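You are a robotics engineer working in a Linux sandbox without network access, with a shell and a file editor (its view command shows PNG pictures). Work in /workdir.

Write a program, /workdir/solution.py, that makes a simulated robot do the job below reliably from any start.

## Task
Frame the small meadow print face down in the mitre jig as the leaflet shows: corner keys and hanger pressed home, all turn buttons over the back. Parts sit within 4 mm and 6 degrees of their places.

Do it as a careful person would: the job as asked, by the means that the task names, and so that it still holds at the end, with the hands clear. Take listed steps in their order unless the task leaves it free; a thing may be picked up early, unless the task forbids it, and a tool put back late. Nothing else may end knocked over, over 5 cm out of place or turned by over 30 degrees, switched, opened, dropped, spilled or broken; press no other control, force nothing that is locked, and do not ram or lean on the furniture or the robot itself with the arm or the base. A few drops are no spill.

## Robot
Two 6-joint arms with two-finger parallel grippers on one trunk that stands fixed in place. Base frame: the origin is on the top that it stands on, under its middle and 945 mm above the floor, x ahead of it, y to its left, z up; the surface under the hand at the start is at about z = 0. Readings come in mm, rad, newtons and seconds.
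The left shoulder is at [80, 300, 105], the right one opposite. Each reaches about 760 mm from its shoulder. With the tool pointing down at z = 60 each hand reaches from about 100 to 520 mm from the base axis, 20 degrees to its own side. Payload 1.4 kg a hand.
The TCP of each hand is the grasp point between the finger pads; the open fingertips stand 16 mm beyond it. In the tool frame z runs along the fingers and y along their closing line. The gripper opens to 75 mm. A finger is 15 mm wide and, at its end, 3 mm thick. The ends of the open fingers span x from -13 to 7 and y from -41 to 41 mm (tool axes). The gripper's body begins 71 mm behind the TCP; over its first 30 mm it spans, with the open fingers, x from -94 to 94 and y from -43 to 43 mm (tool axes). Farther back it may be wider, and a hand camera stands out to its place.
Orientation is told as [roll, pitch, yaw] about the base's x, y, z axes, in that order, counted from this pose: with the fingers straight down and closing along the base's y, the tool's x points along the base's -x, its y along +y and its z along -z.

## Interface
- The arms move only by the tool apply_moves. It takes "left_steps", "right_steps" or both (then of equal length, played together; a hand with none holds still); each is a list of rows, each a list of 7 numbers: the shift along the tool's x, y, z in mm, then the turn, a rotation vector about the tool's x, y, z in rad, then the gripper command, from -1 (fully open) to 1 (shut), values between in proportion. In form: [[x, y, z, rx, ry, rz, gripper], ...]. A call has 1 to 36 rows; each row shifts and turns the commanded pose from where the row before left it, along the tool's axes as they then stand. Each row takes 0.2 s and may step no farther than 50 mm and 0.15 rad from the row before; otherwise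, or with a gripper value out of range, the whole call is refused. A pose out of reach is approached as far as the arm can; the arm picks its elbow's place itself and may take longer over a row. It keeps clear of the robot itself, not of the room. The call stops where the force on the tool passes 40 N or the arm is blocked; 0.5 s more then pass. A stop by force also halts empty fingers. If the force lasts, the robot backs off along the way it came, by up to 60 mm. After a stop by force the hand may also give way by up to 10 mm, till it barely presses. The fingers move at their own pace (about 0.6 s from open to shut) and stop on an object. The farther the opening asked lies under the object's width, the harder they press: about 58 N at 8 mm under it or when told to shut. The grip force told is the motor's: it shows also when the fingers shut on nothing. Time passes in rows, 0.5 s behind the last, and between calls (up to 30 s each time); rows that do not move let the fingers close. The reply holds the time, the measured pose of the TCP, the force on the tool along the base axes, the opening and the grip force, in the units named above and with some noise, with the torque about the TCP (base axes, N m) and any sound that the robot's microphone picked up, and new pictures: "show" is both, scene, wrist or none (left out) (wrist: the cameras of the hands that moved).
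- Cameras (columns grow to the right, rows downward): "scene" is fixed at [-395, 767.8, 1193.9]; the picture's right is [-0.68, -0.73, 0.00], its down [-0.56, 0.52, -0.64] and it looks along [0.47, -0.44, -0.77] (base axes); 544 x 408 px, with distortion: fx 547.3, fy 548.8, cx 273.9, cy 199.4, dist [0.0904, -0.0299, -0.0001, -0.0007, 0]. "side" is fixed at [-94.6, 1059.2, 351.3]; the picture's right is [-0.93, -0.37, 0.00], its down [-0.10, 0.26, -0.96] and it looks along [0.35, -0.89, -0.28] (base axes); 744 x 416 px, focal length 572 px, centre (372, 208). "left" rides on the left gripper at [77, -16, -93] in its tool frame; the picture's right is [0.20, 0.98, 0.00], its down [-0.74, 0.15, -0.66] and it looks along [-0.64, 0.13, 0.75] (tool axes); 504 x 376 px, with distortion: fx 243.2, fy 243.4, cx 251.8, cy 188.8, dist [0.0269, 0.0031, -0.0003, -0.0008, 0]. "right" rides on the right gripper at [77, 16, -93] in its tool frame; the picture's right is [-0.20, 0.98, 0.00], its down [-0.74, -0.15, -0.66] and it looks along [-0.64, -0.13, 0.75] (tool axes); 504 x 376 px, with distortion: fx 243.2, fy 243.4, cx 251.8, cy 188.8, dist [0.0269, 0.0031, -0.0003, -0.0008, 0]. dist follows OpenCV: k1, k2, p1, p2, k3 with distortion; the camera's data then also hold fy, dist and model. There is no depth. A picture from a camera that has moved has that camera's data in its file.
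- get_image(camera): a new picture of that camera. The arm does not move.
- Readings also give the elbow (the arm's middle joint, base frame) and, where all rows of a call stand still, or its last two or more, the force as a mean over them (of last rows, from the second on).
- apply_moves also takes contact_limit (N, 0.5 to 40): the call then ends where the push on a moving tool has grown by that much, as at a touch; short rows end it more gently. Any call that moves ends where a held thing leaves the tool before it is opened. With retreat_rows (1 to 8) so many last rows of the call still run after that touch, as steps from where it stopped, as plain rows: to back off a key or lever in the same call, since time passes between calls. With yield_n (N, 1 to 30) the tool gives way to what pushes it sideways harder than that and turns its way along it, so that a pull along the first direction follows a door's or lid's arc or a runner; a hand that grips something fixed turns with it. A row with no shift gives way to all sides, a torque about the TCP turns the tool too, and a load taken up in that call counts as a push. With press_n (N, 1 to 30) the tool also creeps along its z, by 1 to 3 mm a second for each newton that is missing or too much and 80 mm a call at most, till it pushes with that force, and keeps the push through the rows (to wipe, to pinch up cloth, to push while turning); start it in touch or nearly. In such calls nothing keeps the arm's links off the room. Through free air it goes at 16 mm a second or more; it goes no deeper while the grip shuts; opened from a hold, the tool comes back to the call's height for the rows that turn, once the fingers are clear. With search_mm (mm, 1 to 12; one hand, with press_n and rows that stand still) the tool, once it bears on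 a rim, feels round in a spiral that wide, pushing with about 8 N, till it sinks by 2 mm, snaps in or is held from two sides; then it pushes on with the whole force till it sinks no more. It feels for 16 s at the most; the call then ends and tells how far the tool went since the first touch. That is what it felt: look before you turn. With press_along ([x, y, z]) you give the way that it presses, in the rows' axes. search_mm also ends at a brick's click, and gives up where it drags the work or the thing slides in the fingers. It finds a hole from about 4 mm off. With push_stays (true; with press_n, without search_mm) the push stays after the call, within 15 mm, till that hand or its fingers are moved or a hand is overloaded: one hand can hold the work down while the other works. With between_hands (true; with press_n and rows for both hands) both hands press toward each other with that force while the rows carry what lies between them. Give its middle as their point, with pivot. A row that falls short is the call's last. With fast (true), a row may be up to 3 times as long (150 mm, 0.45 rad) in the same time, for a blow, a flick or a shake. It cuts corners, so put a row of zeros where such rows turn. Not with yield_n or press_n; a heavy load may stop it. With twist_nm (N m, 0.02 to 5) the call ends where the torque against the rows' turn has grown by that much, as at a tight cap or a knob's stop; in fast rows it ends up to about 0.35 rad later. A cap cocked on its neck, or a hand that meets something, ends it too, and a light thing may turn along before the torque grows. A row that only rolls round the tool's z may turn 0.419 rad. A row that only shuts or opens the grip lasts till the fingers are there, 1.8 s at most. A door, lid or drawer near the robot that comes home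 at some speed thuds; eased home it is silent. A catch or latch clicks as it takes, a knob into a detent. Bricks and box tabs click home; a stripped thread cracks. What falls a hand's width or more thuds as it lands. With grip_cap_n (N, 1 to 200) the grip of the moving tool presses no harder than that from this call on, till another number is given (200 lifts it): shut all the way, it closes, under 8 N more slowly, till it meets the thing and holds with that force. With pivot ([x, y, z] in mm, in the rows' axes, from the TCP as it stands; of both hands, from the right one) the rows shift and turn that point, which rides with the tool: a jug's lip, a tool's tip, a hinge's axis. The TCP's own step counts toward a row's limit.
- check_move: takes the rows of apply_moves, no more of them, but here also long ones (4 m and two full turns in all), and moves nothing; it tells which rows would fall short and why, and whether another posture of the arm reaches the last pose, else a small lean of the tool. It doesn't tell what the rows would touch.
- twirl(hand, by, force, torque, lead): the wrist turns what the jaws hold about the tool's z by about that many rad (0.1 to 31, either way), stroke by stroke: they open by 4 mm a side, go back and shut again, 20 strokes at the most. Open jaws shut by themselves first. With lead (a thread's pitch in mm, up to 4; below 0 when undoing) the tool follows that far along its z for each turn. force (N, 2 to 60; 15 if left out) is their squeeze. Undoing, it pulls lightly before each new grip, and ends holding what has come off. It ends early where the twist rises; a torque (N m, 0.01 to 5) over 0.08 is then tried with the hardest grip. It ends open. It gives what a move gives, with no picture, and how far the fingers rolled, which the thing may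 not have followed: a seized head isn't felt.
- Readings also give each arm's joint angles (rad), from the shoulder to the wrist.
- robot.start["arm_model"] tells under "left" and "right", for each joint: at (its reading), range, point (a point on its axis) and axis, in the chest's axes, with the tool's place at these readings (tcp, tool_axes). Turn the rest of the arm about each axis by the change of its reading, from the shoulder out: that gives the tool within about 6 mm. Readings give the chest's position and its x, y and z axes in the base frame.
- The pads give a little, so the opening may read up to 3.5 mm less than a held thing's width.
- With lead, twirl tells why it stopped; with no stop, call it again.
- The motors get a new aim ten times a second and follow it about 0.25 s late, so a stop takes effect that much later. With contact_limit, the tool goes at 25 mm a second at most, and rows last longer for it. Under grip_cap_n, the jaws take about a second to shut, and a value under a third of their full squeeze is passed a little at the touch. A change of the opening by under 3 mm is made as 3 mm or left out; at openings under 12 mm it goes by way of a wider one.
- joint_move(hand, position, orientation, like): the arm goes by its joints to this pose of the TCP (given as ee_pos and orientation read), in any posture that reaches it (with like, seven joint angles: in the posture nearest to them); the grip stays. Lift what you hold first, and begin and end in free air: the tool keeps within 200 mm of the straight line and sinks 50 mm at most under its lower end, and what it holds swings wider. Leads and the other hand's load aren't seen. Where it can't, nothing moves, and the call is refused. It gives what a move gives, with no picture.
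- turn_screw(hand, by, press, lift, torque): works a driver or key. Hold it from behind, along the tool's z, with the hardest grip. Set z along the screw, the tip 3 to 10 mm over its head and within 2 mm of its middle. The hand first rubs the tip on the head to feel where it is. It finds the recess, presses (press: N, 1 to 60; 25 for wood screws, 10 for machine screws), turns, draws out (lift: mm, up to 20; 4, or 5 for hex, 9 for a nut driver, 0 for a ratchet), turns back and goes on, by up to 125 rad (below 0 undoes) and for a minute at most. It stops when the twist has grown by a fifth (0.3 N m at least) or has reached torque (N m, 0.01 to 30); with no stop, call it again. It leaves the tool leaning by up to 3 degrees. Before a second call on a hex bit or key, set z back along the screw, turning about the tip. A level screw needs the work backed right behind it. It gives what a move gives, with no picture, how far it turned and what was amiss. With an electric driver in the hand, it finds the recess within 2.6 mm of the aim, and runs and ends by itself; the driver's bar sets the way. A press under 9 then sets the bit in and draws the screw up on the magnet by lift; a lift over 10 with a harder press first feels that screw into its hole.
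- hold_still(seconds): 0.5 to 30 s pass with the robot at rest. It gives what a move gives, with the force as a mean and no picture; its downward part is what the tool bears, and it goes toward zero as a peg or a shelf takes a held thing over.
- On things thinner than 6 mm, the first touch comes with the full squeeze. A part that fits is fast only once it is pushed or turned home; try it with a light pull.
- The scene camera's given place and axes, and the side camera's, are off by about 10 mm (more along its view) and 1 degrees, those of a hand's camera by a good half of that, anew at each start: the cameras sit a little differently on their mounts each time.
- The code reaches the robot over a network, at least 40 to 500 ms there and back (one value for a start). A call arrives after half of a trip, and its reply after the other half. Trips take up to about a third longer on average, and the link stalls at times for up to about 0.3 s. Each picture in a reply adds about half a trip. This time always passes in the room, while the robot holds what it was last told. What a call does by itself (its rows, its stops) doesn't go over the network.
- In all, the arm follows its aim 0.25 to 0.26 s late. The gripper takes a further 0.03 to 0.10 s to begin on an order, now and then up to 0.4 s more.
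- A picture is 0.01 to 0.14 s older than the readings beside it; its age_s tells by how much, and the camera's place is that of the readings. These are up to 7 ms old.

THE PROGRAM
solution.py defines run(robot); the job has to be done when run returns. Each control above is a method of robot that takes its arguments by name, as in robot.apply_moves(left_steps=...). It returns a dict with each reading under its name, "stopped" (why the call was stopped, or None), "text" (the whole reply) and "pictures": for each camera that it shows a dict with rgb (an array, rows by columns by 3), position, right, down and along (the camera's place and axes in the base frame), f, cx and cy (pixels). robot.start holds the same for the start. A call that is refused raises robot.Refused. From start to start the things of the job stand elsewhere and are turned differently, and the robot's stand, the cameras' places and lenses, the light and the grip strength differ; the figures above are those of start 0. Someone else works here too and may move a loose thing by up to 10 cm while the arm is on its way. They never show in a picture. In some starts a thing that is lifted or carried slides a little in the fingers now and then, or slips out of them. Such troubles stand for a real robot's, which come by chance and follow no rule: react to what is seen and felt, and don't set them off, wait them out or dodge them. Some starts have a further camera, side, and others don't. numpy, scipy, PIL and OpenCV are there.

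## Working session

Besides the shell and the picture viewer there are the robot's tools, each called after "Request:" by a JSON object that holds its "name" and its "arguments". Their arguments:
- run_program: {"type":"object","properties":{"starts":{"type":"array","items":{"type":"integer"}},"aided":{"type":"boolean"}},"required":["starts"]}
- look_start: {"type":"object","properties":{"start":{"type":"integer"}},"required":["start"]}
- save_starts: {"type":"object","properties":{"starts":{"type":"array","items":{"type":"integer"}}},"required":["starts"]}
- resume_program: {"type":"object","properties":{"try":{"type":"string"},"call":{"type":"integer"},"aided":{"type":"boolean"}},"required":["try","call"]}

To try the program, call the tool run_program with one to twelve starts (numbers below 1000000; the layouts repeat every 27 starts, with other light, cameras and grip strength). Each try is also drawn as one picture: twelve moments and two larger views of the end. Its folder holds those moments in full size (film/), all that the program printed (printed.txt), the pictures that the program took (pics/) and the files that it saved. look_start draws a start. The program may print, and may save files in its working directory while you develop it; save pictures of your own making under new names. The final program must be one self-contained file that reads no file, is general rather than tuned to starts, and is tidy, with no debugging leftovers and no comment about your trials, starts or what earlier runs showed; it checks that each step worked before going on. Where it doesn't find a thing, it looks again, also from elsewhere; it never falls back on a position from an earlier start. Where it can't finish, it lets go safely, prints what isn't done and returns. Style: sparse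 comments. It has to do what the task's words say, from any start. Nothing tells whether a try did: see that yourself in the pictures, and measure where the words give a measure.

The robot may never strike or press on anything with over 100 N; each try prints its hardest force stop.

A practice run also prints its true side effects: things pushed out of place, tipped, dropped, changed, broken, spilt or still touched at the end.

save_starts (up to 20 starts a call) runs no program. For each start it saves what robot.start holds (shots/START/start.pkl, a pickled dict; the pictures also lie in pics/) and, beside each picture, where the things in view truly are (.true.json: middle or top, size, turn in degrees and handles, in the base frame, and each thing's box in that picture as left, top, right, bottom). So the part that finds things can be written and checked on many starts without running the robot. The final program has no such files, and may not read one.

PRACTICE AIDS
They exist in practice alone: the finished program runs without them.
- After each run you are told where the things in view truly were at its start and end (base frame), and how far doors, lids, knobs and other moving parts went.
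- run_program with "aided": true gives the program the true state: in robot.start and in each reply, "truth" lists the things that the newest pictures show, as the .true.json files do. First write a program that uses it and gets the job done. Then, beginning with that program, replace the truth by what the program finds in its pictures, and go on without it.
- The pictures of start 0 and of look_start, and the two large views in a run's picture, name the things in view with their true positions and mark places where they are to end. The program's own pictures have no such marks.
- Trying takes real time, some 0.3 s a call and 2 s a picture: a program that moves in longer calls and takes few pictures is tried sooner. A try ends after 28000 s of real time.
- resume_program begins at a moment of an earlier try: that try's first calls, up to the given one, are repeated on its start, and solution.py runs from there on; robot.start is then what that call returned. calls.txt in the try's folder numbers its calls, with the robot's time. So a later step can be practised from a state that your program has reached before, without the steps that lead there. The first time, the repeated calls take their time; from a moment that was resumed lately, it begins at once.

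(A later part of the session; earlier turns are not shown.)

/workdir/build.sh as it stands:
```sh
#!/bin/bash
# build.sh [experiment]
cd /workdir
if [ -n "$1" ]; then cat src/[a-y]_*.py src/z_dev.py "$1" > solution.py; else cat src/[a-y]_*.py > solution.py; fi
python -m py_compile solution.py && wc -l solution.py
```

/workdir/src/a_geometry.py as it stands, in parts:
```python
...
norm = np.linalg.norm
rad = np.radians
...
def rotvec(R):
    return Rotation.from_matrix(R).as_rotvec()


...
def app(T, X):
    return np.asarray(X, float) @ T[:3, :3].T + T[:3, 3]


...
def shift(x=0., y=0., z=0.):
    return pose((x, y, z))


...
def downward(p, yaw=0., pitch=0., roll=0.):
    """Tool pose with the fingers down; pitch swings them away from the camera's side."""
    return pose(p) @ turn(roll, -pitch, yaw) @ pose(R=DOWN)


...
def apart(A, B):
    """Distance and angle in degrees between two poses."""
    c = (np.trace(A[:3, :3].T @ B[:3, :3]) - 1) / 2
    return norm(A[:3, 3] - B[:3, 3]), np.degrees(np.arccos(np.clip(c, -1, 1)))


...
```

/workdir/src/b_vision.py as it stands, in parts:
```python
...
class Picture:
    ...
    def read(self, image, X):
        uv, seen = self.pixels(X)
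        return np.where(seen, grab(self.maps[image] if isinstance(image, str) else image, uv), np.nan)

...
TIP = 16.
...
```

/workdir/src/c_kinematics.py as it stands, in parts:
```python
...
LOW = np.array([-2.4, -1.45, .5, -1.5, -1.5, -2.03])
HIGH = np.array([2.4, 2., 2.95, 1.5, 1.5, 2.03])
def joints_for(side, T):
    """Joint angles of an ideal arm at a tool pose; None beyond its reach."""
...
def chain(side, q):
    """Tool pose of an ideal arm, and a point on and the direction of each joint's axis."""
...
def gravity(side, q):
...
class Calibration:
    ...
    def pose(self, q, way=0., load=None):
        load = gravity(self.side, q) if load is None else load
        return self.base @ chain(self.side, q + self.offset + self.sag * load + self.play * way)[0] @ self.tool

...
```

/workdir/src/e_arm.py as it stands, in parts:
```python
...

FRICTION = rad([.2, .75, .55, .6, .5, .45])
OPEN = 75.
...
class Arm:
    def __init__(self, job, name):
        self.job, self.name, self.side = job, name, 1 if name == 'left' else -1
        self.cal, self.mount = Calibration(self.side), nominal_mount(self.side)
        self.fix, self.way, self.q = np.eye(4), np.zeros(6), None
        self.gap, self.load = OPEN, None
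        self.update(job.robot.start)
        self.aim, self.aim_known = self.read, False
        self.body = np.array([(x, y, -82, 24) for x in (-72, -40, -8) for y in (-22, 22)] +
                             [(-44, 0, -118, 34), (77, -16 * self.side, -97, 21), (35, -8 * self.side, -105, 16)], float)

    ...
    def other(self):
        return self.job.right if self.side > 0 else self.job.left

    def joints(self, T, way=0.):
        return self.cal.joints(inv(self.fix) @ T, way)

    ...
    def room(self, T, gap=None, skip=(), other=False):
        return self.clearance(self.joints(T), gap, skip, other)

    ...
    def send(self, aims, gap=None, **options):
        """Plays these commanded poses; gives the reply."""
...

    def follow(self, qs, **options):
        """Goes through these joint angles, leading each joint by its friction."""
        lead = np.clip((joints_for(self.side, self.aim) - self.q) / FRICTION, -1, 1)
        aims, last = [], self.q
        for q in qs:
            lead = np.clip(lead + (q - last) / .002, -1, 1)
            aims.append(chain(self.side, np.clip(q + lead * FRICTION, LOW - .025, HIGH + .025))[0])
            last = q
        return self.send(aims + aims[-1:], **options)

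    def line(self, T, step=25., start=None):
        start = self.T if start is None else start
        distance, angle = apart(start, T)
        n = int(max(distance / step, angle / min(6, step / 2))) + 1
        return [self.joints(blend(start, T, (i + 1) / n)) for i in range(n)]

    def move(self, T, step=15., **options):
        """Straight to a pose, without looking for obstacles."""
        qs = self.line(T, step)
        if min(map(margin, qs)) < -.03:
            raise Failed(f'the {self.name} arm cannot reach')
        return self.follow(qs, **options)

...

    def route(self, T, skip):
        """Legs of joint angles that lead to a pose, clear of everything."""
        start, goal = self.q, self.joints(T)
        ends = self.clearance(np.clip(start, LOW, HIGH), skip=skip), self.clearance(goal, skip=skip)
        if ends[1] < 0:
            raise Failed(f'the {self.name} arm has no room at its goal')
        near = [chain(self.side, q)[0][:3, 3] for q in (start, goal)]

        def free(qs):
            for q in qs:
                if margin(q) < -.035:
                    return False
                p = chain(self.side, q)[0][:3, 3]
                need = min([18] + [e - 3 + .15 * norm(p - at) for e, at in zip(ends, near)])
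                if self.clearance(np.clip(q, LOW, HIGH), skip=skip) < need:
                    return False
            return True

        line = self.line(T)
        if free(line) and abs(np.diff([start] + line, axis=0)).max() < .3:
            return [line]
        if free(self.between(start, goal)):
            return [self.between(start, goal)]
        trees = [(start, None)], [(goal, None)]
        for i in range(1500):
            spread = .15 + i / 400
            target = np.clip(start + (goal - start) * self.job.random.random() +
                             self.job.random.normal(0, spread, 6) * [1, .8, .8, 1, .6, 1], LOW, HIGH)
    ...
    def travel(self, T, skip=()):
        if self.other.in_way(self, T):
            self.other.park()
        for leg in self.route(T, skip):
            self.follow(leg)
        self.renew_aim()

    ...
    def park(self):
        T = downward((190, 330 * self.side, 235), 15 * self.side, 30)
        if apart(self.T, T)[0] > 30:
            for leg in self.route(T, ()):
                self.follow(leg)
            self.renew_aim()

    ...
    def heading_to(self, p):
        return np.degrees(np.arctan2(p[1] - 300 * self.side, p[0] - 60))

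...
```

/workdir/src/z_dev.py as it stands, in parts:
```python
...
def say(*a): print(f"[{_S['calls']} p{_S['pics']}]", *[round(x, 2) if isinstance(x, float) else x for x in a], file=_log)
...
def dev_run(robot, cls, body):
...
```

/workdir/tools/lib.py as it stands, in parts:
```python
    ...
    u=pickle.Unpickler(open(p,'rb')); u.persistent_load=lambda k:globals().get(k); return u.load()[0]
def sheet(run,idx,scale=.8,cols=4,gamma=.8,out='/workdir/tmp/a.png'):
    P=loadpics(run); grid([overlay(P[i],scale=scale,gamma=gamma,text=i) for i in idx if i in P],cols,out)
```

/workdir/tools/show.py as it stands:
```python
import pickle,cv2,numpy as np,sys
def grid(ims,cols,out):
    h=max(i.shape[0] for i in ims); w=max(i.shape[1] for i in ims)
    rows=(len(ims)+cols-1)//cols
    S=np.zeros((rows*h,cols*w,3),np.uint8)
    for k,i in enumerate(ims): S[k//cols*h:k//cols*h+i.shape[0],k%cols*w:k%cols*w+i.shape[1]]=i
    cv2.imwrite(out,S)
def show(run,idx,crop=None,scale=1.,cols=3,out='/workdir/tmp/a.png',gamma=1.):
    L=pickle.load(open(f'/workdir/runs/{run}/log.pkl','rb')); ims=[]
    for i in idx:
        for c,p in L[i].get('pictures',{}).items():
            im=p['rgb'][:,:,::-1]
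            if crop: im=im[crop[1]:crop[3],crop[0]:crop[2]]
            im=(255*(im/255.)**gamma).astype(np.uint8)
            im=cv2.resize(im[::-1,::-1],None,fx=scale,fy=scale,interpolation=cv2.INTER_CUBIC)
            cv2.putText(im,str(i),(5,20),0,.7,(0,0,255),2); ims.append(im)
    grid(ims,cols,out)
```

Request:
{"name": "run_program", "arguments": {"starts": [4,10,1], "aided": true}}

```text
start 4: the program ran to its end; ended at 316 s after 211 calls; force stops 0; side effects: none; picture: runs/008_start4/film.png
truly, at the start (base frame, mm): long walnut moulding middle [283.0, 107.0, 11.0], turned -167.0 degrees; short walnut moulding middle [359.0, 297.0, 11.0], turned 0.0 degrees; long walnut moulding middle [323.0, 399.0, 11.0], turned -27.0 degrees; short walnut moulding middle [333.0, 209.0, 11.0], turned -161.0 degrees; acrylic glazing middle [440.0, -385.0, 70.0], turned 0.0 degrees; window mount middle [440.0, -457.0, 70.0], turned 0.0 degrees; small meadow print middle [440.0, -349.0, 70.0], turned 0.0 degrees; foam filler sheet middle [440.0, -422.0, 70.0], turned 0.0 degrees; hardboard back middle [440.0, -497.0, 70.0], turned 0.0 degrees; dovetail key middle [309.0, -443.0, 8.0], turned 95.0 degrees; dovetail key middle [283.0, -283.0, 8.0], turned 89.0 degrees; dovetail key middle [174.0, -334.0, 8.0], turned 98.0 degrees; dovetail key middle [297.0, -593.0, 8.0], turned -50.0 degrees; press-on hanger middle [124.0, -475.0, 5.0], turned 156.0 degrees; third turn button middle [369.0, 299.0, 26.0], turned to 0.0 degrees (shut 0.0, open 110.0); fifth turn button middle [368.0, 378.0, 26.0], turned to 0.0 degrees (shut 0.0, open 110.0)
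truly, at the end (base frame, mm): long walnut moulding middle [283.0, 107.0, 11.0], turned -167.0 degrees; short walnut moulding middle [359.0, 297.0, 11.0], turned 0.0 degrees; long walnut moulding middle [323.0, 399.0, 11.0], turned -27.0 degrees; short walnut moulding middle [333.0, 209.0, 11.0], turned -161.0 degrees; acrylic glazing middle [440.0, -385.0, 70.0], turned 0.0 degrees; window mount middle [440.0, -457.0, 70.0], turned 0.0 degrees; small meadow print middle [440.0, -349.0, 70.0], turned 0.0 degrees; foam filler sheet middle [440.0, -422.0, 70.0], turned 0.0 degrees; hardboard back middle [440.0, -497.0, 70.0], turned 0.0 degrees; dovetail key middle [309.0, -443.0, 8.0], turned 95.0 degrees; dovetail key middle [283.0, -283.0, 8.0], turned 89.0 degrees; dovetail key middle [174.0, -334.0, 8.0], turned 98.0 degrees; dovetail key middle [297.0, -593.0, 8.0], turned -50.0 degrees; press-on hanger middle [124.0, -475.0, 5.0], turned 156.0 degrees; second turn button middle [235.0, 95.0, 26.0], turned to 0.0 degrees (shut 0.0, open 110.0); first turn button middle [312.0, 112.0, 26.0], turned to 0.0 degrees (shut 0.0, open 110.0)
truly, parts that move: third turn button turns from 0 (shut) to 110 (open) degrees: 0 at the start, 0 to 0 on the way, 0 at the end; fifth turn button turns from 0 (shut) to 110 (open) degrees: 0 at the start, 0 to 0 on the way, 0 at the end; fourth turn button turns from 0 (shut) to 110 (open) degrees: 0 at the start, 0 to 0 on the way, 0 at the end; sixth turn button turns from 0 (shut) to 110 (open) degrees: 0 at the start, 0 to 0 on the way, 0 at the end; second turn button turns from 0 (shut) to 110 (open) degrees: 0 at the start, 0 to 0 on the way, 0 at the end; first turn button turns from 0 (shut) to 110 (open) degrees: 0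 at the start, 0 to 0 on the way, 0 at the end

start 10: the program ran to its end; ended at 111 s after 66 calls; force stops 0; side effects: none; picture: runs/008_start10/film.png
truly, at the start (base frame, mm): long walnut moulding middle [299.0, 358.0, 11.0], turned 2.0 degrees; short walnut moulding middle [367.0, 502.0, 11.0], turned 1.0 degrees; long walnut moulding middle [466.0, 614.0, 11.0], turned -147.0 degrees; short walnut moulding middle [386.0, 427.0, 11.0], turned 1.0 degrees; acrylic glazing middle [468.0, -203.0, 70.0], turned 0.0 degrees; window mount middle [468.0, -273.0, 70.0], turned 1.0 degrees; small meadow print middle [468.0, -167.0, 70.0], turned 0.0 degrees; foam filler sheet middle [468.0, -240.0, 70.0], turned 0.0 degrees; hardboard back middle [469.0, -314.0, 70.0], turned 1.0 degrees; dovetail key middle [132.0, 68.0, 8.0], turned -35.0 degrees; dovetail key middle [381.0, -386.0, 8.0], turned -65.0 degrees; dovetail key middle [226.0, -284.0, 8.0], turned -92.0 degrees; second turn button middle [348.0, 362.0, 26.0], turned to 0.0 degrees (shut 0.0, open 110.0); slotted sheet holder middle [468.0, -240.0, 13.0], turned -89.0 degrees; sixth turn button middle [396.0, 430.0, 26.0], turned to 0.0 degrees (shut 0.0, open 110.0); first turn button middle [270.0, 359.0, 26.0], turned to 0.0 degrees (shut 0.0, open 110.0)
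truly, at the end (base frame, mm): long walnut moulding middle [299.0, 358.0, 11.0], turned 2.0 degrees; short walnut moulding middle [367.0, 502.0, 11.0], turned 1.0 degrees; long walnut moulding middle [466.0, 614.0, 11.0], turned -147.0 degrees; short walnut moulding middle [386.0, 427.0, 11.0], turned 1.0 degrees; acrylic glazing middle [468.0, -203.0, 70.0], turned 0.0 degrees; window mount middle [468.0, -273.0, 70.0], turned 1.0 degrees; small meadow print middle [468.0, -167.0, 70.0], turned 0.0 degrees; foam filler sheet middle [468.0, -240.0, 70.0], turned 0.0 degrees; hardboard back middle [469.0, -314.0, 70.0], turned 1.0 degrees; dovetail key middle [132.0, 68.0, 8.0], turned -35.0 degrees; dovetail key middle [381.0, -386.0, 8.0], turned -65.0 degrees; dovetail key middle [226.0, -284.0, 8.0], turned -92.0 degrees; dovetail key middle [240.0, -87.0, 8.0], turned 96.0 degrees; press-on hanger middle [363.0, -74.0, 5.0], turned 38.0 degrees; first turn button middle [270.0, 359.0, 26.0], turned to 0.0 degrees (shut 0.0, open 110.0); walnut frame leaflet middle [539.0, 115.0, 133.0], turned -90.0 degrees
truly, parts that move: second turn button turns from 0 (shut) to 110 (open) degrees: 0 at the start, 0 to 0 on the way, 0 at the end; sixth turn button turns from 0 (shut) to 110 (open) degrees: 0 at the start, 0 to 0 on the way, 0 at the end; first turn button turns from 0 (shut) to 110 (open) degrees: 0 at the start, 0 to 0 on the way, 0 at the end; third turn button turns from 0 (shut) to 110 (open) degrees: 0 at the start, 0 to 0 on the way, 0 at the end
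    arm.park()
    ~~~~~~~~^^
  File "solution.py", line 752, in park
    for leg in self.route(T, ()):
               ~~~~~~~~~~^^^^^^^
  File "solution.py", line 693, in route
    raise Failed(f'the {self.name} arm has no room at its goal')
<run_path>.Failed: the right arm has no room at its goal

start 1: the program ran to its end; ended at 309 s after 213 calls; force stops 0; side effects: none; picture: runs/008_start1/film.png
truly, at the start (base frame, mm): long walnut moulding middle [264.0, 86.0, 11.0], turned 8.0 degrees; short walnut moulding middle [497.0, 304.0, 11.0], turned 8.0 degrees; long walnut moulding middle [309.0, 456.0, 11.0], turned 13.0 degrees; short walnut moulding middle [319.0, 229.0, 11.0], turned -5.0 degrees; acrylic glazing middle [478.0, -410.0, 70.0], turned 15.0 degrees; window mount middle [496.0, -479.0, 70.0], turned 15.0 degrees; small meadow print middle [468.0, -375.0, 70.0], turned 15.0 degrees; foam filler sheet middle [487.0, -446.0, 70.0], turned 15.0 degrees; hardboard back middle [506.0, -517.0, 70.0], turned 15.0 degrees; dovetail key middle [177.0, -503.0, 8.0], turned 178.0 degrees; dovetail key middle [217.0, -246.0, 8.0], turned 38.0 degrees; dovetail key middle [262.0, -472.0, 8.0], turned 22.0 degrees; dovetail key middle [285.0, -312.0, 8.0], turned 165.0 degrees; press-on hanger middle [350.0, -568.0, 5.0], turned -145.0 degrees; sixth turn button middle [329.0, 230.0, 26.0], turned to 0.0 degrees (shut 0.0, open 110.0); third turn button middle [507.0, 307.0, 26.0], turned to 0.0 degrees (shut 0.0, open 110.0)
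truly, at the end (base frame, mm): long walnut moulding middle [264.0, 86.0, 11.0], turned 8.0 degrees; short walnut moulding middle [497.0, 304.0, 11.0], turned 8.0 degrees; long walnut moulding middle [309.0, 456.0, 11.0], turned 13.0 degrees; short walnut moulding middle [319.0, 229.0, 11.0], turned -5.0 degrees; acrylic glazing middle [478.0, -410.0, 70.0], turned 15.0 degrees; window mount middle [496.0, -479.0, 70.0], turned 15.0 degrees; small meadow print middle [468.0, -375.0, 70.0], turned 15.0 degrees; foam filler sheet middle [487.0, -446.0, 70.0], turned 15.0 degrees; hardboard back middle [506.0, -517.0, 70.0], turned 15.0 degrees; dovetail key middle [177.0, -503.0, 8.0], turned 178.0 degrees; dovetail key middle [217.0, -246.0, 8.0], turned 38.0 degrees; dovetail key middle [262.0, -472.0, 8.0], turned 22.0 degrees; dovetail key middle [285.0, -312.0, 8.0], turned 165.0 degrees; press-on hanger middle [350.0, -568.0, 5.0], turned -145.0 degrees; first turn button middle [235.0, 84.0, 26.0], turned to 0.0 degrees (shut 0.0, open 110.0); walnut frame leaflet middle [524.0, -43.0, 133.0], turned -87.0 degrees
truly, parts that move: sixth turn button turns from 0 (shut) to 110 (open) degrees: 0 at the start, 0 to 0 on the way, 0 at the end; third turn button turns from 0 (shut) to 110 (open) degrees: 0 at the start, 0 to 0 on the way, 0 at the end; fourth turn button turns from 0 (shut) to 110 (open) degrees: 0 at the start, 0 to 0 on the way, 0 at the end; first turn button turns from 0 (shut) to 110 (open) degrees: 0 at the start, 0 to 0 on the way, 0 at the end; second turn button turns from 0 (shut) to 110 (open) degrees: 0 at the start, 0 to 0 on the way, 0 at the end; fifth turn button turns from 0 (shut) to 110 (open) degrees: 0 at the start, 0 to 0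 on the way, 0 at the end
```

```bash
cd /workdir && wc -l src/* | tail -8; for s in 4 10 1; do echo == $s; cut -c1-330 runs/008_start$s/log.txt | grep -v '^ ' | head -14; done; tail -3 runs/008_start10/calls.txt | cut -c1-200; python - <<'E'
exec(open('/workdir/tools/lib.py').read())
for run in ('008_start4','008_start1'):
    R=pickle.load(open(f'runs/{run}/fr.pkl','rb'))
    for d in (.002,.004,.008,.016,.04):
        for n in (1,4):
            S=[r for r in R if r[0]==d and r[1]==n]; e=np.array([(r[4]-r[3])*np.sign(r[3]-r[2]) for r in S])*1000
            tcp=[norm(chain(1,r[4])[0][:3,3]-chain(1,r[3])[0][:3,3]) for r in S]
            print(d,n,'over',e.mean(0).round(1),'sd',e.std(0).round(1),'tcp',np.mean(tcp).round(1))
E
```

```text
  104 src/a_geometry.py
  261 src/b_vision.py
   98 src/c_kinematics.py
   53 src/d_models.py
  270 src/e_arm.py
  102 src/f_job.py
   50 src/z_dev.py
  938 total
== 4
[69 p20] jig [299.81 -85.1   12.  ] -0.13
[69 p20] left mount [ 0.43  1.09  3.37  0.21 -0.31 -0.68] x [ 0.02 -0.1   0.18  0.74 -0.5  -1.05  0.    0.38 -0.01  0.08  0.01  0.05 -0.04  0.83 -0.2  -0.19 -0.65  0.02  0.01 -0.26 -0.37  0.5  -1.6   0.   -0.4   0.95  0.5  -0.02
[69 p20] right mount [ 2.24 -1.74  2.39  0.32 -0.12 -0.27] x [-0.12 -0.03  0.05  1.7   0.46 -0.98  0.   -0.04  0.27  0.1  -0.11  0.06 -0.94 -0.48  0.6  -0.19  0.47 -0.52  0.01  0.27 -0.58 -0.33 -1.13 -0.   -0.56 -1.08 -0.19  0.92
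[69 p20] CHECKPOINT calibrated t 128.4
[211 p33] END real 179.71 cpu 17.83
== 10
[66 p19] Traceback (most recent call last):
<run_path>.Failed: the right arm has no room at its goal

[66 p19] END real 83.57 cpu 17.4
== 1
[69 p20] jig [300.48 -84.93  12.  ] -0.07
[69 p20] left mount [ 1.04 -8.88  0.04 -0.18  0.2  -0.06] x [-0.25 -0.03  0.07  0.49  0.7  -0.7   0.    0.36 -0.12  0.07 -0.36  0.02  0.07  0.15 -0.08  0.02 -0.44  0.08 -0.01  0.31 -0.3  -0.01 -1.51 -0.    0.05  0.1   0.11 -0.02
[69 p20] right mount [ 4.84 -1.95 -3.63  0.17  0.22  0.39] x [-0.1   0.04 -0.27 -0.43  0.16 -2.33  0.   -0.31 -0.05  0.68 -0.14  0.03 -0.42 -0.39 -0.5   0.11 -0.67 -0.58  0.01 -0.33 -0.53 -0.17 -1.61 -0.    0.3  -0.51  0.53  1.18
[69 p20] CHECKPOINT calibrated t 126.9
[213 p33] END real 181.32 cpu 21.19
64 109.7 s apply_moves
65 110.7 s apply_moves
66 110.8 s get_image
0.002 1 over [ 0.2 -2.3 -0.6  1.4  1.3  0.2] sd [1.1 1.4 5.6 3.1 1.8 2.3] tcp 1.4
0.002 4 over [-0.  -2.1 -0.7  2.3  0.7  1.5] sd [0.6 1.6 3.9 4.1 2.  1.7] tcp 1.2
0.004 1 over [ 0.3 -1.3  0.9  3.3  1.8  2.9] sd [0.9 1.7 6.8 4.  2.6 1.5] tcp 2.2
0.004 4 over [-0.2 -2.7  2.   2.1  0.4  0.7] sd [1.5 1.  6.7 3.9 2.4 2.4] tcp 2.1
0.008 1 over [-1.1 -2.9 -1.2  0.6  1.9 -0.2] sd [1.  3.5 8.6 5.7 2.5 3.7] tcp 3.0
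0.008 4 over [-1.2 -1.8 -2.6 -0.5 -0.   0.2] sd [1.2 2.4 4.1 3.7 3.  3.1] tcp 1.7
0.016 1 over [-0.9 -6.4 -5.2  1.4  0.3  1. ] sd [1.6 5.2 8.1 7.4 2.8 3. ] tcp 2.5
0.016 4 over [-0.8 -2.4  0.9 -2.2 -0.6 -0.7] sd [ 1.1  3.9 10.8  5.5  3.8  2.2] tcp 3.2
0.04 1 over [ 0.5 -5.2  2.6 -0.7  0.5 -0.5] sd [ 1.6  4.5 10.5  8.3  3.7  1.6] tcp 2.8
0.04 4 over [-1.4 -1.  -3.8  0.1 -0.1 -0.4] sd [ 1.9  4.7 12.   9.2  2.2  2.7] tcp 2.8
0.002 1 over [-0.1 -1.7 -1.9  1.7  0.2  0.9] sd [1.2 1.9 4.2 4.4 1.7 1.7] tcp 1.2
0.002 4 over [-0.2  0.1 -2.6  1.5  0.5  0.5] sd [0.9 1.9 5.5 5.  1.6 2. ] tcp 1.5
0.004 1 over [-0.2 -0.9 -0.3  4.1  0.8  1.2] sd [1.  1.1 6.5 4.9 1.1 1.4] tcp 2.0
0.004 4 over [-0.2 -1.4 -3.4  3.2  0.9  0.2] sd [2.  2.6 7.5 5.8 1.6 1.9] tcp 2.2
0.008 1 over [-1.5 -3.7 -6.7 -0.2  0.9  0.3] sd [1.9 3.  1.9 5.4 1.6 1.3] tcp 1.8
0.008 4 over [-2.4 -3.6 -6.5  2.4  0.3 -0.4] sd [1.3 3.5 2.2 6.6 1.8 1.9] tcp 1.7
0.016 1 over [ -1.6  -6.5 -11.1   1.4   1.    0.7] sd [1.4 3.3 4.6 8.2 2.6 2.5] tcp 2.1
0.016 4 over [-2.1 -2.6 -4.9 -2.5 -0.7 -0.3] sd [ 1.7  4.7 14.9  6.   1.5  2.3] tcp 3.4
0.04 1 over [-1.1 -6.5 -7.2  1.6  1.1 -0.3] sd [ 3.1  7.5 13.5  7.3  2.7  2.6] tcp 3.3
0.04 4 over [ -0.9  -5.5 -10.1  -0.8   0.4  -0.7] sd [ 2.   6.3 15.5  8.9  2.5  2.1] tcp 2.7
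```

```bash
cd /workdir && python - <<'E'
exec(open('/workdir/tools/lib.py').read())
import matplotlib; matplotlib.use('Agg'); import matplotlib.pyplot as plt
fig,ax=plt.subplots(6,2,figsize=(18,11))
for c,run in enumerate(('008_start4','008_start1')):
    R=pickle.load(open(f'runs/{run}/fr.pkl','rb')); q=np.array([r[4] for r in R]); a=np.array([r[5] for r in R]); sg=np.array([np.sign(r[3]-r[2]) for r in R]); dq=np.array([r[4]-r[2] for r in R])
    for j in range(6):
        ax[j,c].scatter(dq[:,j]*1000,(a-q)[:,j]*1000,c=np.arange(len(R)),s=14); ax[j,c].grid()
plt.tight_layout(); plt.savefig('tmp/a.png',dpi=75)
E
head -12 runs/008_start4/calls.txt | cut -c1-200
```

```text
1 1.6 s apply_moves
2 3.3 s apply_moves
3 5.9 s apply_moves
4 6.8 s joint_move
5 9.4 s apply_moves
6 10.3 s joint_move
7 13.7 s apply_moves
8 14.6 s apply_moves
9 14.7 s get_image
10 18.2 s apply_moves
11 19.1 s apply_moves
12 19.2 s get_imageTraceback (most recent call last):
  File "<stdin>", line 2, in <module>
ModuleNotFoundError: No module named 'matplotlib'
```

View /workdir/tmp/a.png

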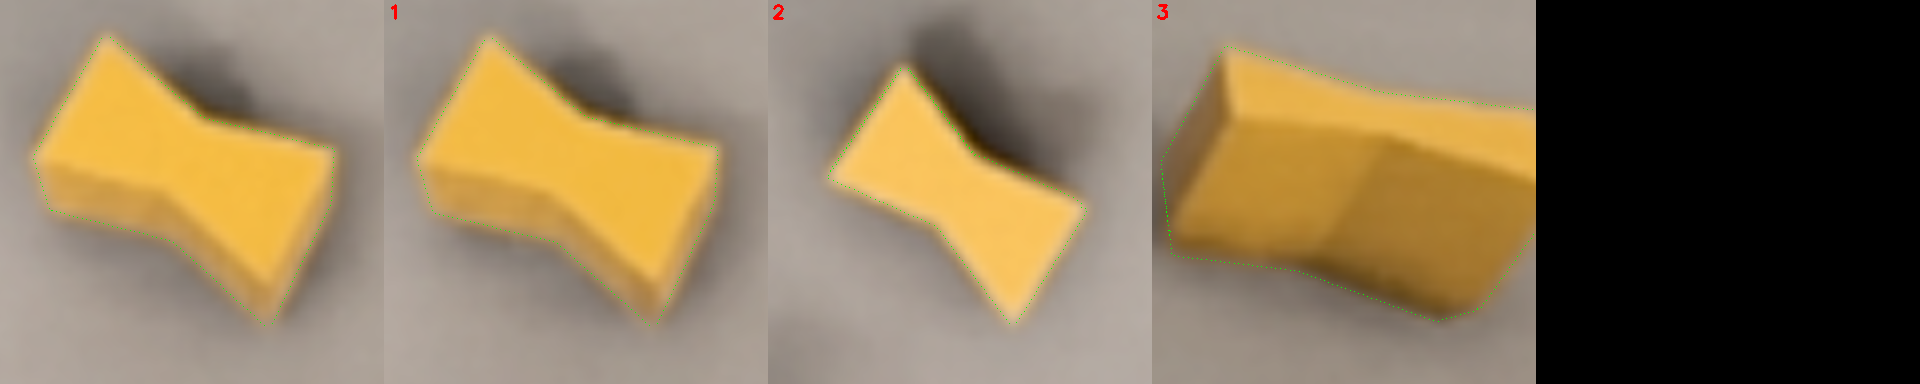

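```bash
cd /workdir && rm tmp/a.png; python - <<'E'
exec(open('/workdir/tools/lib.py').read())
for c,run in enumerate(('008_start4','008_start1')):
    R=pickle.load(open(f'runs/{run}/fr.pkl','rb')); q=np.array([r[4] for r in R]); a=np.array([r[5] for r in R]); sg=np.array([np.sign(r[3]-r[2]) for r in R]); dq=np.array([r[4]-r[2] for r in R])*1000; lag=(a-q)*1000
    for s in (1,-1):
        m=dq*s>5; print(s,'lag',np.array([lag[m[:,j],j].mean() for j in range(6)]).round(1),'sd',np.array([lag[m[:,j],j].std() for j in range(6)]).round(1))
    print(np.corrcoef((lag-sg*FRICTION*1000).T).round(1)[1:4,1:4].tolist())
    if c==1:
        for k in range(60,100,2): print(k,R[k][1],(sg[k]*R[k][0]*1000)[1:4],dq[k,1:4].round(0),lag[k,1:4].round(0),(chain(1,q[k])[0]-chain(1,R[k][3])[0])[:3,3].round(1))
E
```

```text
1 lag [ 4.  14.9 -2.8 12.8  6.   7.8] sd [1.6 4.2 5.9 5.2 2.  2.7]
-1 lag [ -4.3 -16.1 -12.4  -2.6  -9.3  -5.8] sd [1.5 4.3 7.6 4.  3.1 2.4]
[[1.0, -0.3, 0.4], [-0.3, 1.0, -0.4], [0.4, -0.4, 1.0]]
1 lag [  6.1  21.1 -12.5  12.8   7.1   7.4] sd [1.2 4.6 7.7 4.7 1.5 2.4]
-1 lag [ -3.3 -12.5 -21.8  -0.6  -8.6  -7.5] sd [1.7 3.5 6.9 4.  2.5 2.1]
[[1.0, -0.4, 0.2], [-0.4, 1.0, -0.3], [0.2, -0.3, 1.0]]
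60 1 [ 16. -16.  16.] [ 7. -2.  9.] [ 22. -23.  17.] [-0.7  1.1  0.2]
62 1 [ 16. -16.  16.] [12. -8. 12.] [ 18. -17.  14.] [-1.   0.1 -0. ]
64 1 [ 16. -16.  16.] [ 9. -3. 12.] [ 20. -23.  14.] [-1.2  1.4 -0.1]
66 1 [ 16. -16.  16.] [ 6. -5. 13.] [ 23. -21.  13.] [-0.6  1.6  1.2]
68 1 [ 16. -16.  16.] [11. -7. 14.] [ 18. -19.  12.] [-1.7  0.4 -0.1]
70 4 [-16. -16.  16.] [-14. -10.  16.] [-15. -16.  10.] [-0.3  1.4 -2.1]
72 4 [-16. -16.  16.] [-19.   0.  10.] [-10. -26.  17.] [-2.1  0.6 -2.7]
74 4 [-16. -16. -16.] [-13.  -6. -23.] [-16. -20.  -4.] [ 0.1  0.7 -3.6]
76 4 [-16.  16.  16.] [-18.  36.  11.] [-11. -10.  16.] [-2.1  2.1 -3.6]
78 4 [ 16. -16.  16.] [5. 1. 7.] [ 24. -27.  19.] [-0.9  1.3  0. ]
80 1 [ 40. -40.  40.] [ 30. -25.  36.] [ 24. -25.  14.] [-1.9  1.4  0.6]
82 1 [-40. -40. -40.] [-32. -36. -40.] [-21. -14. -11.] [-0.4  0.8 -4.2]
84 1 [40. 40. 40.] [37. 59. 40.] [16. -9. 10.] [-3.3  2.6 -2.4]
86 1 [-40. -40. -40.] [-46. -28. -54.] [ -7. -22.   3.] [-0.4 -1.2 -0.8]
88 1 [-40.  40. -40.] [-37.  56. -48.] [-16.  -7.  -2.] [-1.8  0.5 -5. ]
90 4 [-40. -40.  40.] [-39. -26.  36.] [-14. -23.  15.] [-0.6  1.1 -3.6]
92 4 [ 40. -40. -40.] [ 30. -21. -50.] [ 23. -28.  -1.] [-1.9  0.4 -0.6]
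94 4 [ 40. -40.  40.] [ 35. -31.  39.] [ 18. -19.  11.] [-0.6  1.8  0. ]
96 4 [ 40. -40.  40.] [ 32. -21.  30.] [ 21. -29.  20.] [-0.8  1.4 -1.2]
98 4 [ 40. -40.  40.] [ 23. -15.  27.] [ 30. -35.  23.] [-1.1  1.5  0.9]
```

```bash
cd /workdir && python - <<'E'
p='src/e_arm.py'; s=open(p).read()
s=s.replace("FRICTION = rad([.2, .75, .55, .6, .5, .45])","FRICTION = np.array([4.2, 15, 6, 7.5, 7.5, 7]) / 1000\nSCATTER = np.array([1.2, 3, 6, 4, 2, 2]) / 1000")
s=s.replace("self.fix, self.way, self.q = np.eye(4), np.zeros(6), None","self.fix, self.way, self.droop, self.q = np.eye(4), np.zeros(6), np.zeros(6), None")
a=s.index("    def follow("); b=s.index("    def line(")
s=s[:a]+'''    def aim_at(self, q):
        return chain(self.side, np.clip(q, LOW - .03, HIGH + .03))[0]

    def lag(self):
        """How far each joint's command leads it, beyond what holds it against gravity."""
        return joints_for(self.side, self.aim) - self.q - self.droop

    def follow(self, qs, learn=True, **options):
        """Goes through these joint angles, leading each joint by its friction."""
        lead, aims, first, last = np.clip(self.lag() / FRICTION, -1, 1), [], self.q, self.q
        for q in qs:
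            lead = np.clip(lead + (q - last) / .002, -1, 1)
            aims.append(self.aim_at(q + self.droop + lead * FRICTION))
            last = q
        reply = self.send(aims + aims[-1:], **options)
        if learn and not options:
            self.droop = self.droop + .4 * (abs(self.q - first) > .015) * np.clip(self.lag() - lead * FRICTION, -.02, .02)
        return reply

    def settle(self, T, across=.5, height=.8, angle=.8, point=(0, 0, TIP), tries=14):
        """Brings a point of the tool to its place in small steps, by the joints that are likeliest to get it there."""
        weights = 1 / np.r_[across, across, height, [rad(angle)] * 3]
        for _ in range(tries):
            now = self.T
            e = np.r_[app(T, point) - app(now, point), rotvec(T[:3, :3] @ now[:3, :3].T)] * weights
            if max(norm(e[:2]), abs(e[2]), norm(e[3:])) < 1:
                return True
            ideal, P, A = chain(self.side, self.q + self.cal.offset)
            J = np.c_[np.cross(A, app(ideal, point) - P), A].T * weights[:, None]
            options = []
            for used in list(itertools.product((False, True), repeat=6))[1:]:
                dq = np.zeros(6)
                dq[list(used)] = np.linalg.lstsq(J[:, used], e, rcond=None)[0]
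                scatter = np.minimum(SCATTER, .4 * SCATTER + .4 * abs(dq)) * used
                options.append((norm(e - J @ dq) ** 2 + norm(J * scatter) ** 2, dq))
            dq = min(options, key=lambda o: o[0])[1]
            lag, sign = self.lag(), np.sign(dq)
            lag = np.where(dq == 0, lag, sign * np.clip(lag * sign, .8 * FRICTION, FRICTION + .02))
            self.send([self.aim_at(self.q + self.droop + lag + dq)] * 2)
        return False

'''+s[b:]
s=s.replace('''    def route(self, T, skip):
        """Legs of joint angles that lead to a pose, clear of everything."""
        start, goal = self.q, self.joints(T)
''','''    def route(self, goal, skip=()):
        """Legs of joint angles that lead to the goal, clear of everything."""
        start = self.q
''').replace("line = self.line(T)\n        if free","line = self.line(self.fix @ self.cal.pose(goal))\n        if free").replace("for leg in self.route(T, skip):","for leg in self.route(self.joints(T), skip):")
s=s.replace('''        T = downward((190, 330 * self.side, 235), 15 * self.side, 30)
        if apart(self.T, T)[0] > 30:
            for leg in self.route(T, ()):
''','''        q = np.array([.3 * self.side, -.55, 1.85, 1.35, 0, 0])
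        if abs(self.q - q).max() > .1:
            for leg in self.route(q):
''')
open(p,'w').write(s)
E
cat > dev/x2.py <<'E'
def body(job):
    for a in job.arms: a.droop = np.zeros(6)
    rng = np.random.default_rng(1); rec = []
    for A in job.arms:
        A.other.park()
        for k in range(12):
            p = job.jig[:3, 3] + [*rng.uniform(-70, 70, 2), 70]; p[1] += 40 * A.side
            T = downward(p, A.heading_to(p) + rng.uniform(-90, 90))
            if A.room(shift(z=30) @ T) < 5: continue
            A.travel(shift(z=30) @ T); out = []
            for goal in (T, shift(z=-4) @ T):
                if goal is T: A.move(T)
                e = [norm((A.T - goal)[:2, 3])]
                for i in range(16):
                    if A.settle(goal, .4, .8, .8, tries=1): break
                    e.append(norm(app(A.T, (0, 0, TIP))[:2] - app(goal, (0, 0, TIP))[:2]))
                out.append(np.round(e, 1).tolist())
            say(A.name, (A.droop * 1000).round(0), *out)
def run(robot): dev_run(robot, Station, body)
E
./build.sh dev/x2.py; python - <<'E'
exec(open('/workdir/tools/lib.py').read())
print(chain(1,np.array([.3,-.55,1.85,1.35,0,0]))[0])
sheet('008_start1',range(21,34),.95,4)
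E
```

```text
989 solution.py
[[ -0.84  -0.3    0.45 228.78]
 [ -0.26   0.96   0.14 352.21]
 [ -0.47   0.    -0.88 220.8 ]
 [  0.     0.     0.     1.  ]]Traceback (most recent call last):
  File "<stdin>", line 3, in <module>
  File "<string>", line 71, in sheet
  File "/workdir/tools/show.py", line 3, in grid
    h=max(i.shape[0] for i in ims); w=max(i.shape[1] for i in ims)
ValueError: max() iterable argument is empty
```

Request:
{"name": "resume_program", "arguments": {"try": "008_start1", "call": 69}}

```text
start 1: the program ran to its end; ended at 425 s after 264 calls; force stops 0; side effects: none; picture: runs/009_start1/film.png
truly, at the start (base frame, mm): long walnut moulding middle [264.0, 86.0, 11.0], turned 8.0 degrees; short walnut moulding middle [497.0, 304.0, 11.0], turned 8.0 degrees; long walnut moulding middle [309.0, 456.0, 11.0], turned 13.0 degrees; short walnut moulding middle [319.0, 229.0, 11.0], turned -5.0 degrees; acrylic glazing middle [478.0, -410.0, 70.0], turned 15.0 degrees; window mount middle [496.0, -479.0, 70.0], turned 15.0 degrees; small meadow print middle [468.0, -375.0, 70.0], turned 15.0 degrees; foam filler sheet middle [487.0, -446.0, 70.0], turned 15.0 degrees; hardboard back middle [506.0, -517.0, 70.0], turned 15.0 degrees; dovetail key middle [177.0, -503.0, 8.0], turned 178.0 degrees; dovetail key middle [217.0, -246.0, 8.0], turned 38.0 degrees; dovetail key middle [262.0, -472.0, 8.0], turned 22.0 degrees; dovetail key middle [285.0, -312.0, 8.0], turned 165.0 degrees; press-on hanger middle [350.0, -568.0, 5.0], turned -145.0 degrees; sixth turn button middle [329.0, 230.0, 26.0], turned to 0.0 degrees (shut 0.0, open 110.0); third turn button middle [507.0, 307.0, 26.0], turned to 0.0 degrees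 (shut 0.0, open 110.0)
truly, at the end (base frame, mm): long walnut moulding middle [264.0, 86.0, 11.0], turned 8.0 degrees; short walnut moulding middle [497.0, 304.0, 11.0], turned 8.0 degrees; long walnut moulding middle [309.0, 456.0, 11.0], turned 13.0 degrees; short walnut moulding middle [319.0, 229.0, 11.0], turned -5.0 degrees; acrylic glazing middle [478.0, -410.0, 70.0], turned 15.0 degrees; window mount middle [496.0, -479.0, 70.0], turned 15.0 degrees; small meadow print middle [468.0, -375.0, 70.0], turned 15.0 degrees; foam filler sheet middle [487.0, -446.0, 70.0], turned 15.0 degrees; hardboard back middle [506.0, -517.0, 70.0], turned 15.0 degrees; dovetail key middle [177.0, -503.0, 8.0], turned 178.0 degrees; dovetail key middle [217.0, -246.0, 8.0], turned 38.0 degrees; dovetail key middle [262.0, -472.0, 8.0], turned 22.0 degrees; dovetail key middle [285.0, -312.0, 8.0], turned 165.0 degrees; press-on hanger middle [350.0, -568.0, 5.0], turned -145.0 degrees; walnut frame leaflet middle [524.0, -43.0, 133.0], turned -87.0 degrees; fourth turn button middle [280.0, 451.0, 26.0], turned to 0.0 degrees (shut 0.0, open 110.0)
truly, parts that move: sixth turn button turns from 0 (shut) to 110 (open) degrees: 0 at the start, 0 to 0 on the way, 0 at the end; third turn button turns from 0 (shut) to 110 (open) degrees: 0 at the start, 0 to 0 on the way, 0 at the end; fourth turn button turns from 0 (shut) to 110 (open) degrees: 0 at the start, 0 to 0 on the way, 0 at the end; first turn button turns from 0 (shut) to 110 (open) degrees: 0 at the start, 0 to 0 on the way, 0 at the end; second turn button turns from 0 (shut) to 110 (open) degrees: 0 at the start, 0 to 0 on the way, 0 at the end
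```

View /workdir/tmp/a.png

```text
The path /workdir/tmp/a.png does not exist. Please provide a valid path.
```

```bash
cd /workdir; ls; ls src dev tools runs; wc -l src/*; cat runs/009_start1/log.txt | tail -80
```

```text
__pycache__
build.sh
dev
pics
runs
shots
solution.py
src
start0
tmp
tools
dev:
base.py
e1.py
e2.py
e3.py
e4.py
jigcal.py
kincal.py
kincal2.py
kincal3.py
vis0.py
x1.py
x2.py

runs:
002_start1
004_start4
005_start4
006_start3
006_start31
006_start4
007_start4
008_start1
008_start10
008_start4
009_start1

src:
a_geometry.py
b_vision.py
c_kinematics.py
d_models.py
e_arm.py
f_job.py
z_dev.py

tools:
fake.py
geo.py
lib.py
sheet.py
show.py
  104 src/a_geometry.py
  261 src/b_vision.py
   98 src/c_kinematics.py
   53 src/d_models.py
  302 src/e_arm.py
  102 src/f_job.py
   50 src/z_dev.py
  970 total
[69 p0] restored /workdir/runs/008_start1/ck_126.9.pkl
[89 p0] left [-1. -2.  1. -1.  1.  1.] [0.7, 0.5, 0.4, 0.7, 0.4, 0.4] [0.3, 0.2, 0.9, 0.6, 0.5, 0.1, 0.5, 0.5, 0.5, 0.3, 0.3, 0.6, 0.4]
[94 p0] left [ 1. -2. -3.  1.  1.  0.] [0.7, 0.3] [0.3, 0.6, 0.3]
[101 p0] left [ 2. -6.  4. -5.  1.  1.] [1.0, 0.8, 0.3] [0.3, 0.2, 0.1, 0.1]
[113 p0] left [ 1. -6. -2. -0.  1. -3.] [1.1, 0.8, 0.4, 0.7, 0.4, 0.3, 0.3] [0.2, 0.1, 0.2, 0.3, 0.1]
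[131 p0] right [ 1. -5.  1. -1.  1. -1.] [1.5, 0.4, 0.9, 1.0, 1.2, 1.4, 1.0, 0.9, 0.7, 0.8, 0.3] [0.3, 0.5, 1.1, 0.4, 0.3]
[157 p0] right [ 0. -3. -0.  2.  1. -3.] [1.5, 0.8, 0.8, 0.2, 0.3, 0.3, 0.9, 0.8, 0.2] [0.2, 0.8, 0.4, 0.7, 0.7, 0.2, 0.3, 0.2, 0.8, 0.8, 0.4, 0.3, 0.4, 0.2, 0.4, 0.2, 0.2]
[180 p0] right [ 0. -4.  1. -0.  1. -2.] [1.5, 0.4, 0.7, 0.8, 0.6, 0.3] [0.3, 0.6, 0.2, 0.3, 0.8, 0.7, 0.1, 0.0, 0.4, 0.6, 0.6, 0.4, 0.3, 0.3, 0.3, 0.2, 0.4]
[205 p0] right [ 1. -4.  3. -1.  1.  0.] [2.2, 1.6, 0.9, 0.5, 0.2, 0.4, 0.4, 0.5, 0.5, 0.4, 0.6, 0.6, 0.6, 0.6, 0.5, 0.2, 0.3] [0.2, 0.4, 0.1, 0.1, 0.3, 0.3, 0.0, 0.1]
[214 p0] right [ 1. -4.  1. -1.  1.  1.] [0.4, 0.3] [0.3, 0.7, 0.8, 0.6, 0.3, 0.2, 0.1]
[237 p0] right [ 0. -4. -2.  2.  1. -1.] [1.3, 0.6, 0.9, 0.8, 0.5, 0.3] [0.4, 0.8, 0.5, 0.3, 0.2, 0.2, 0.2, 0.2, 0.2, 0.2, 0.4, 0.2, 0.2, 0.2, 0.1, 0.2, 0.2]
[261 p0] right [ 1. -4.  3.  1.  1. -2.] [0.5, 0.8, 0.6, 0.1, 0.4, 0.4, 0.3] [0.3, 0.2, 0.2, 0.4, 0.4, 0.3, 0.3, 0.3, 0.4, 0.4, 0.4, 0.4, 0.5, 0.5, 0.4, 0.4, 0.5]
[278 p0] right [ 1. -2.  1.  2.  1.  1.] [1.0, 0.6, 0.3] [0.2, 1.4, 1.1, 0.4, 0.5, 0.4, 0.5, 0.7, 0.7, 0.7, 0.7, 0.3, 1.3, 0.2]
[287 p0] right [-0. -1. -0.  2.  1. -1.] [1.3, 0.4, 0.1] [0.1, 0.5, 0.8, 0.9, 0.1, 0.2]
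[294 p0] right [ 1. -3.  2.  0.  1.  0.] [1.3, 0.9, 0.4] [0.4, 1.5, 1.3, 0.3]
[320 p0] right [ 1. -2.  1.  1.  1.  1.] [0.7, 0.8, 0.4, 0.1, 0.2, 0.3, 0.4, 0.3, 0.3, 0.3, 0.4, 0.3, 0.3, 0.3, 0.4, 0.3, 0.3] [0.4, 0.4, 0.4, 0.6, 0.5, 0.4, 0.3, 0.3, 0.1]
[333 p0] right [ 2. -1. -1.  1.  1.  2.] [0.3, 0.6, 0.5, 0.5, 0.6, 0.3, 0.1] [0.0, 0.5, 1.0, 0.7, 0.7, 0.3]
[333 p0] END real 148.98 cpu 2.73
```

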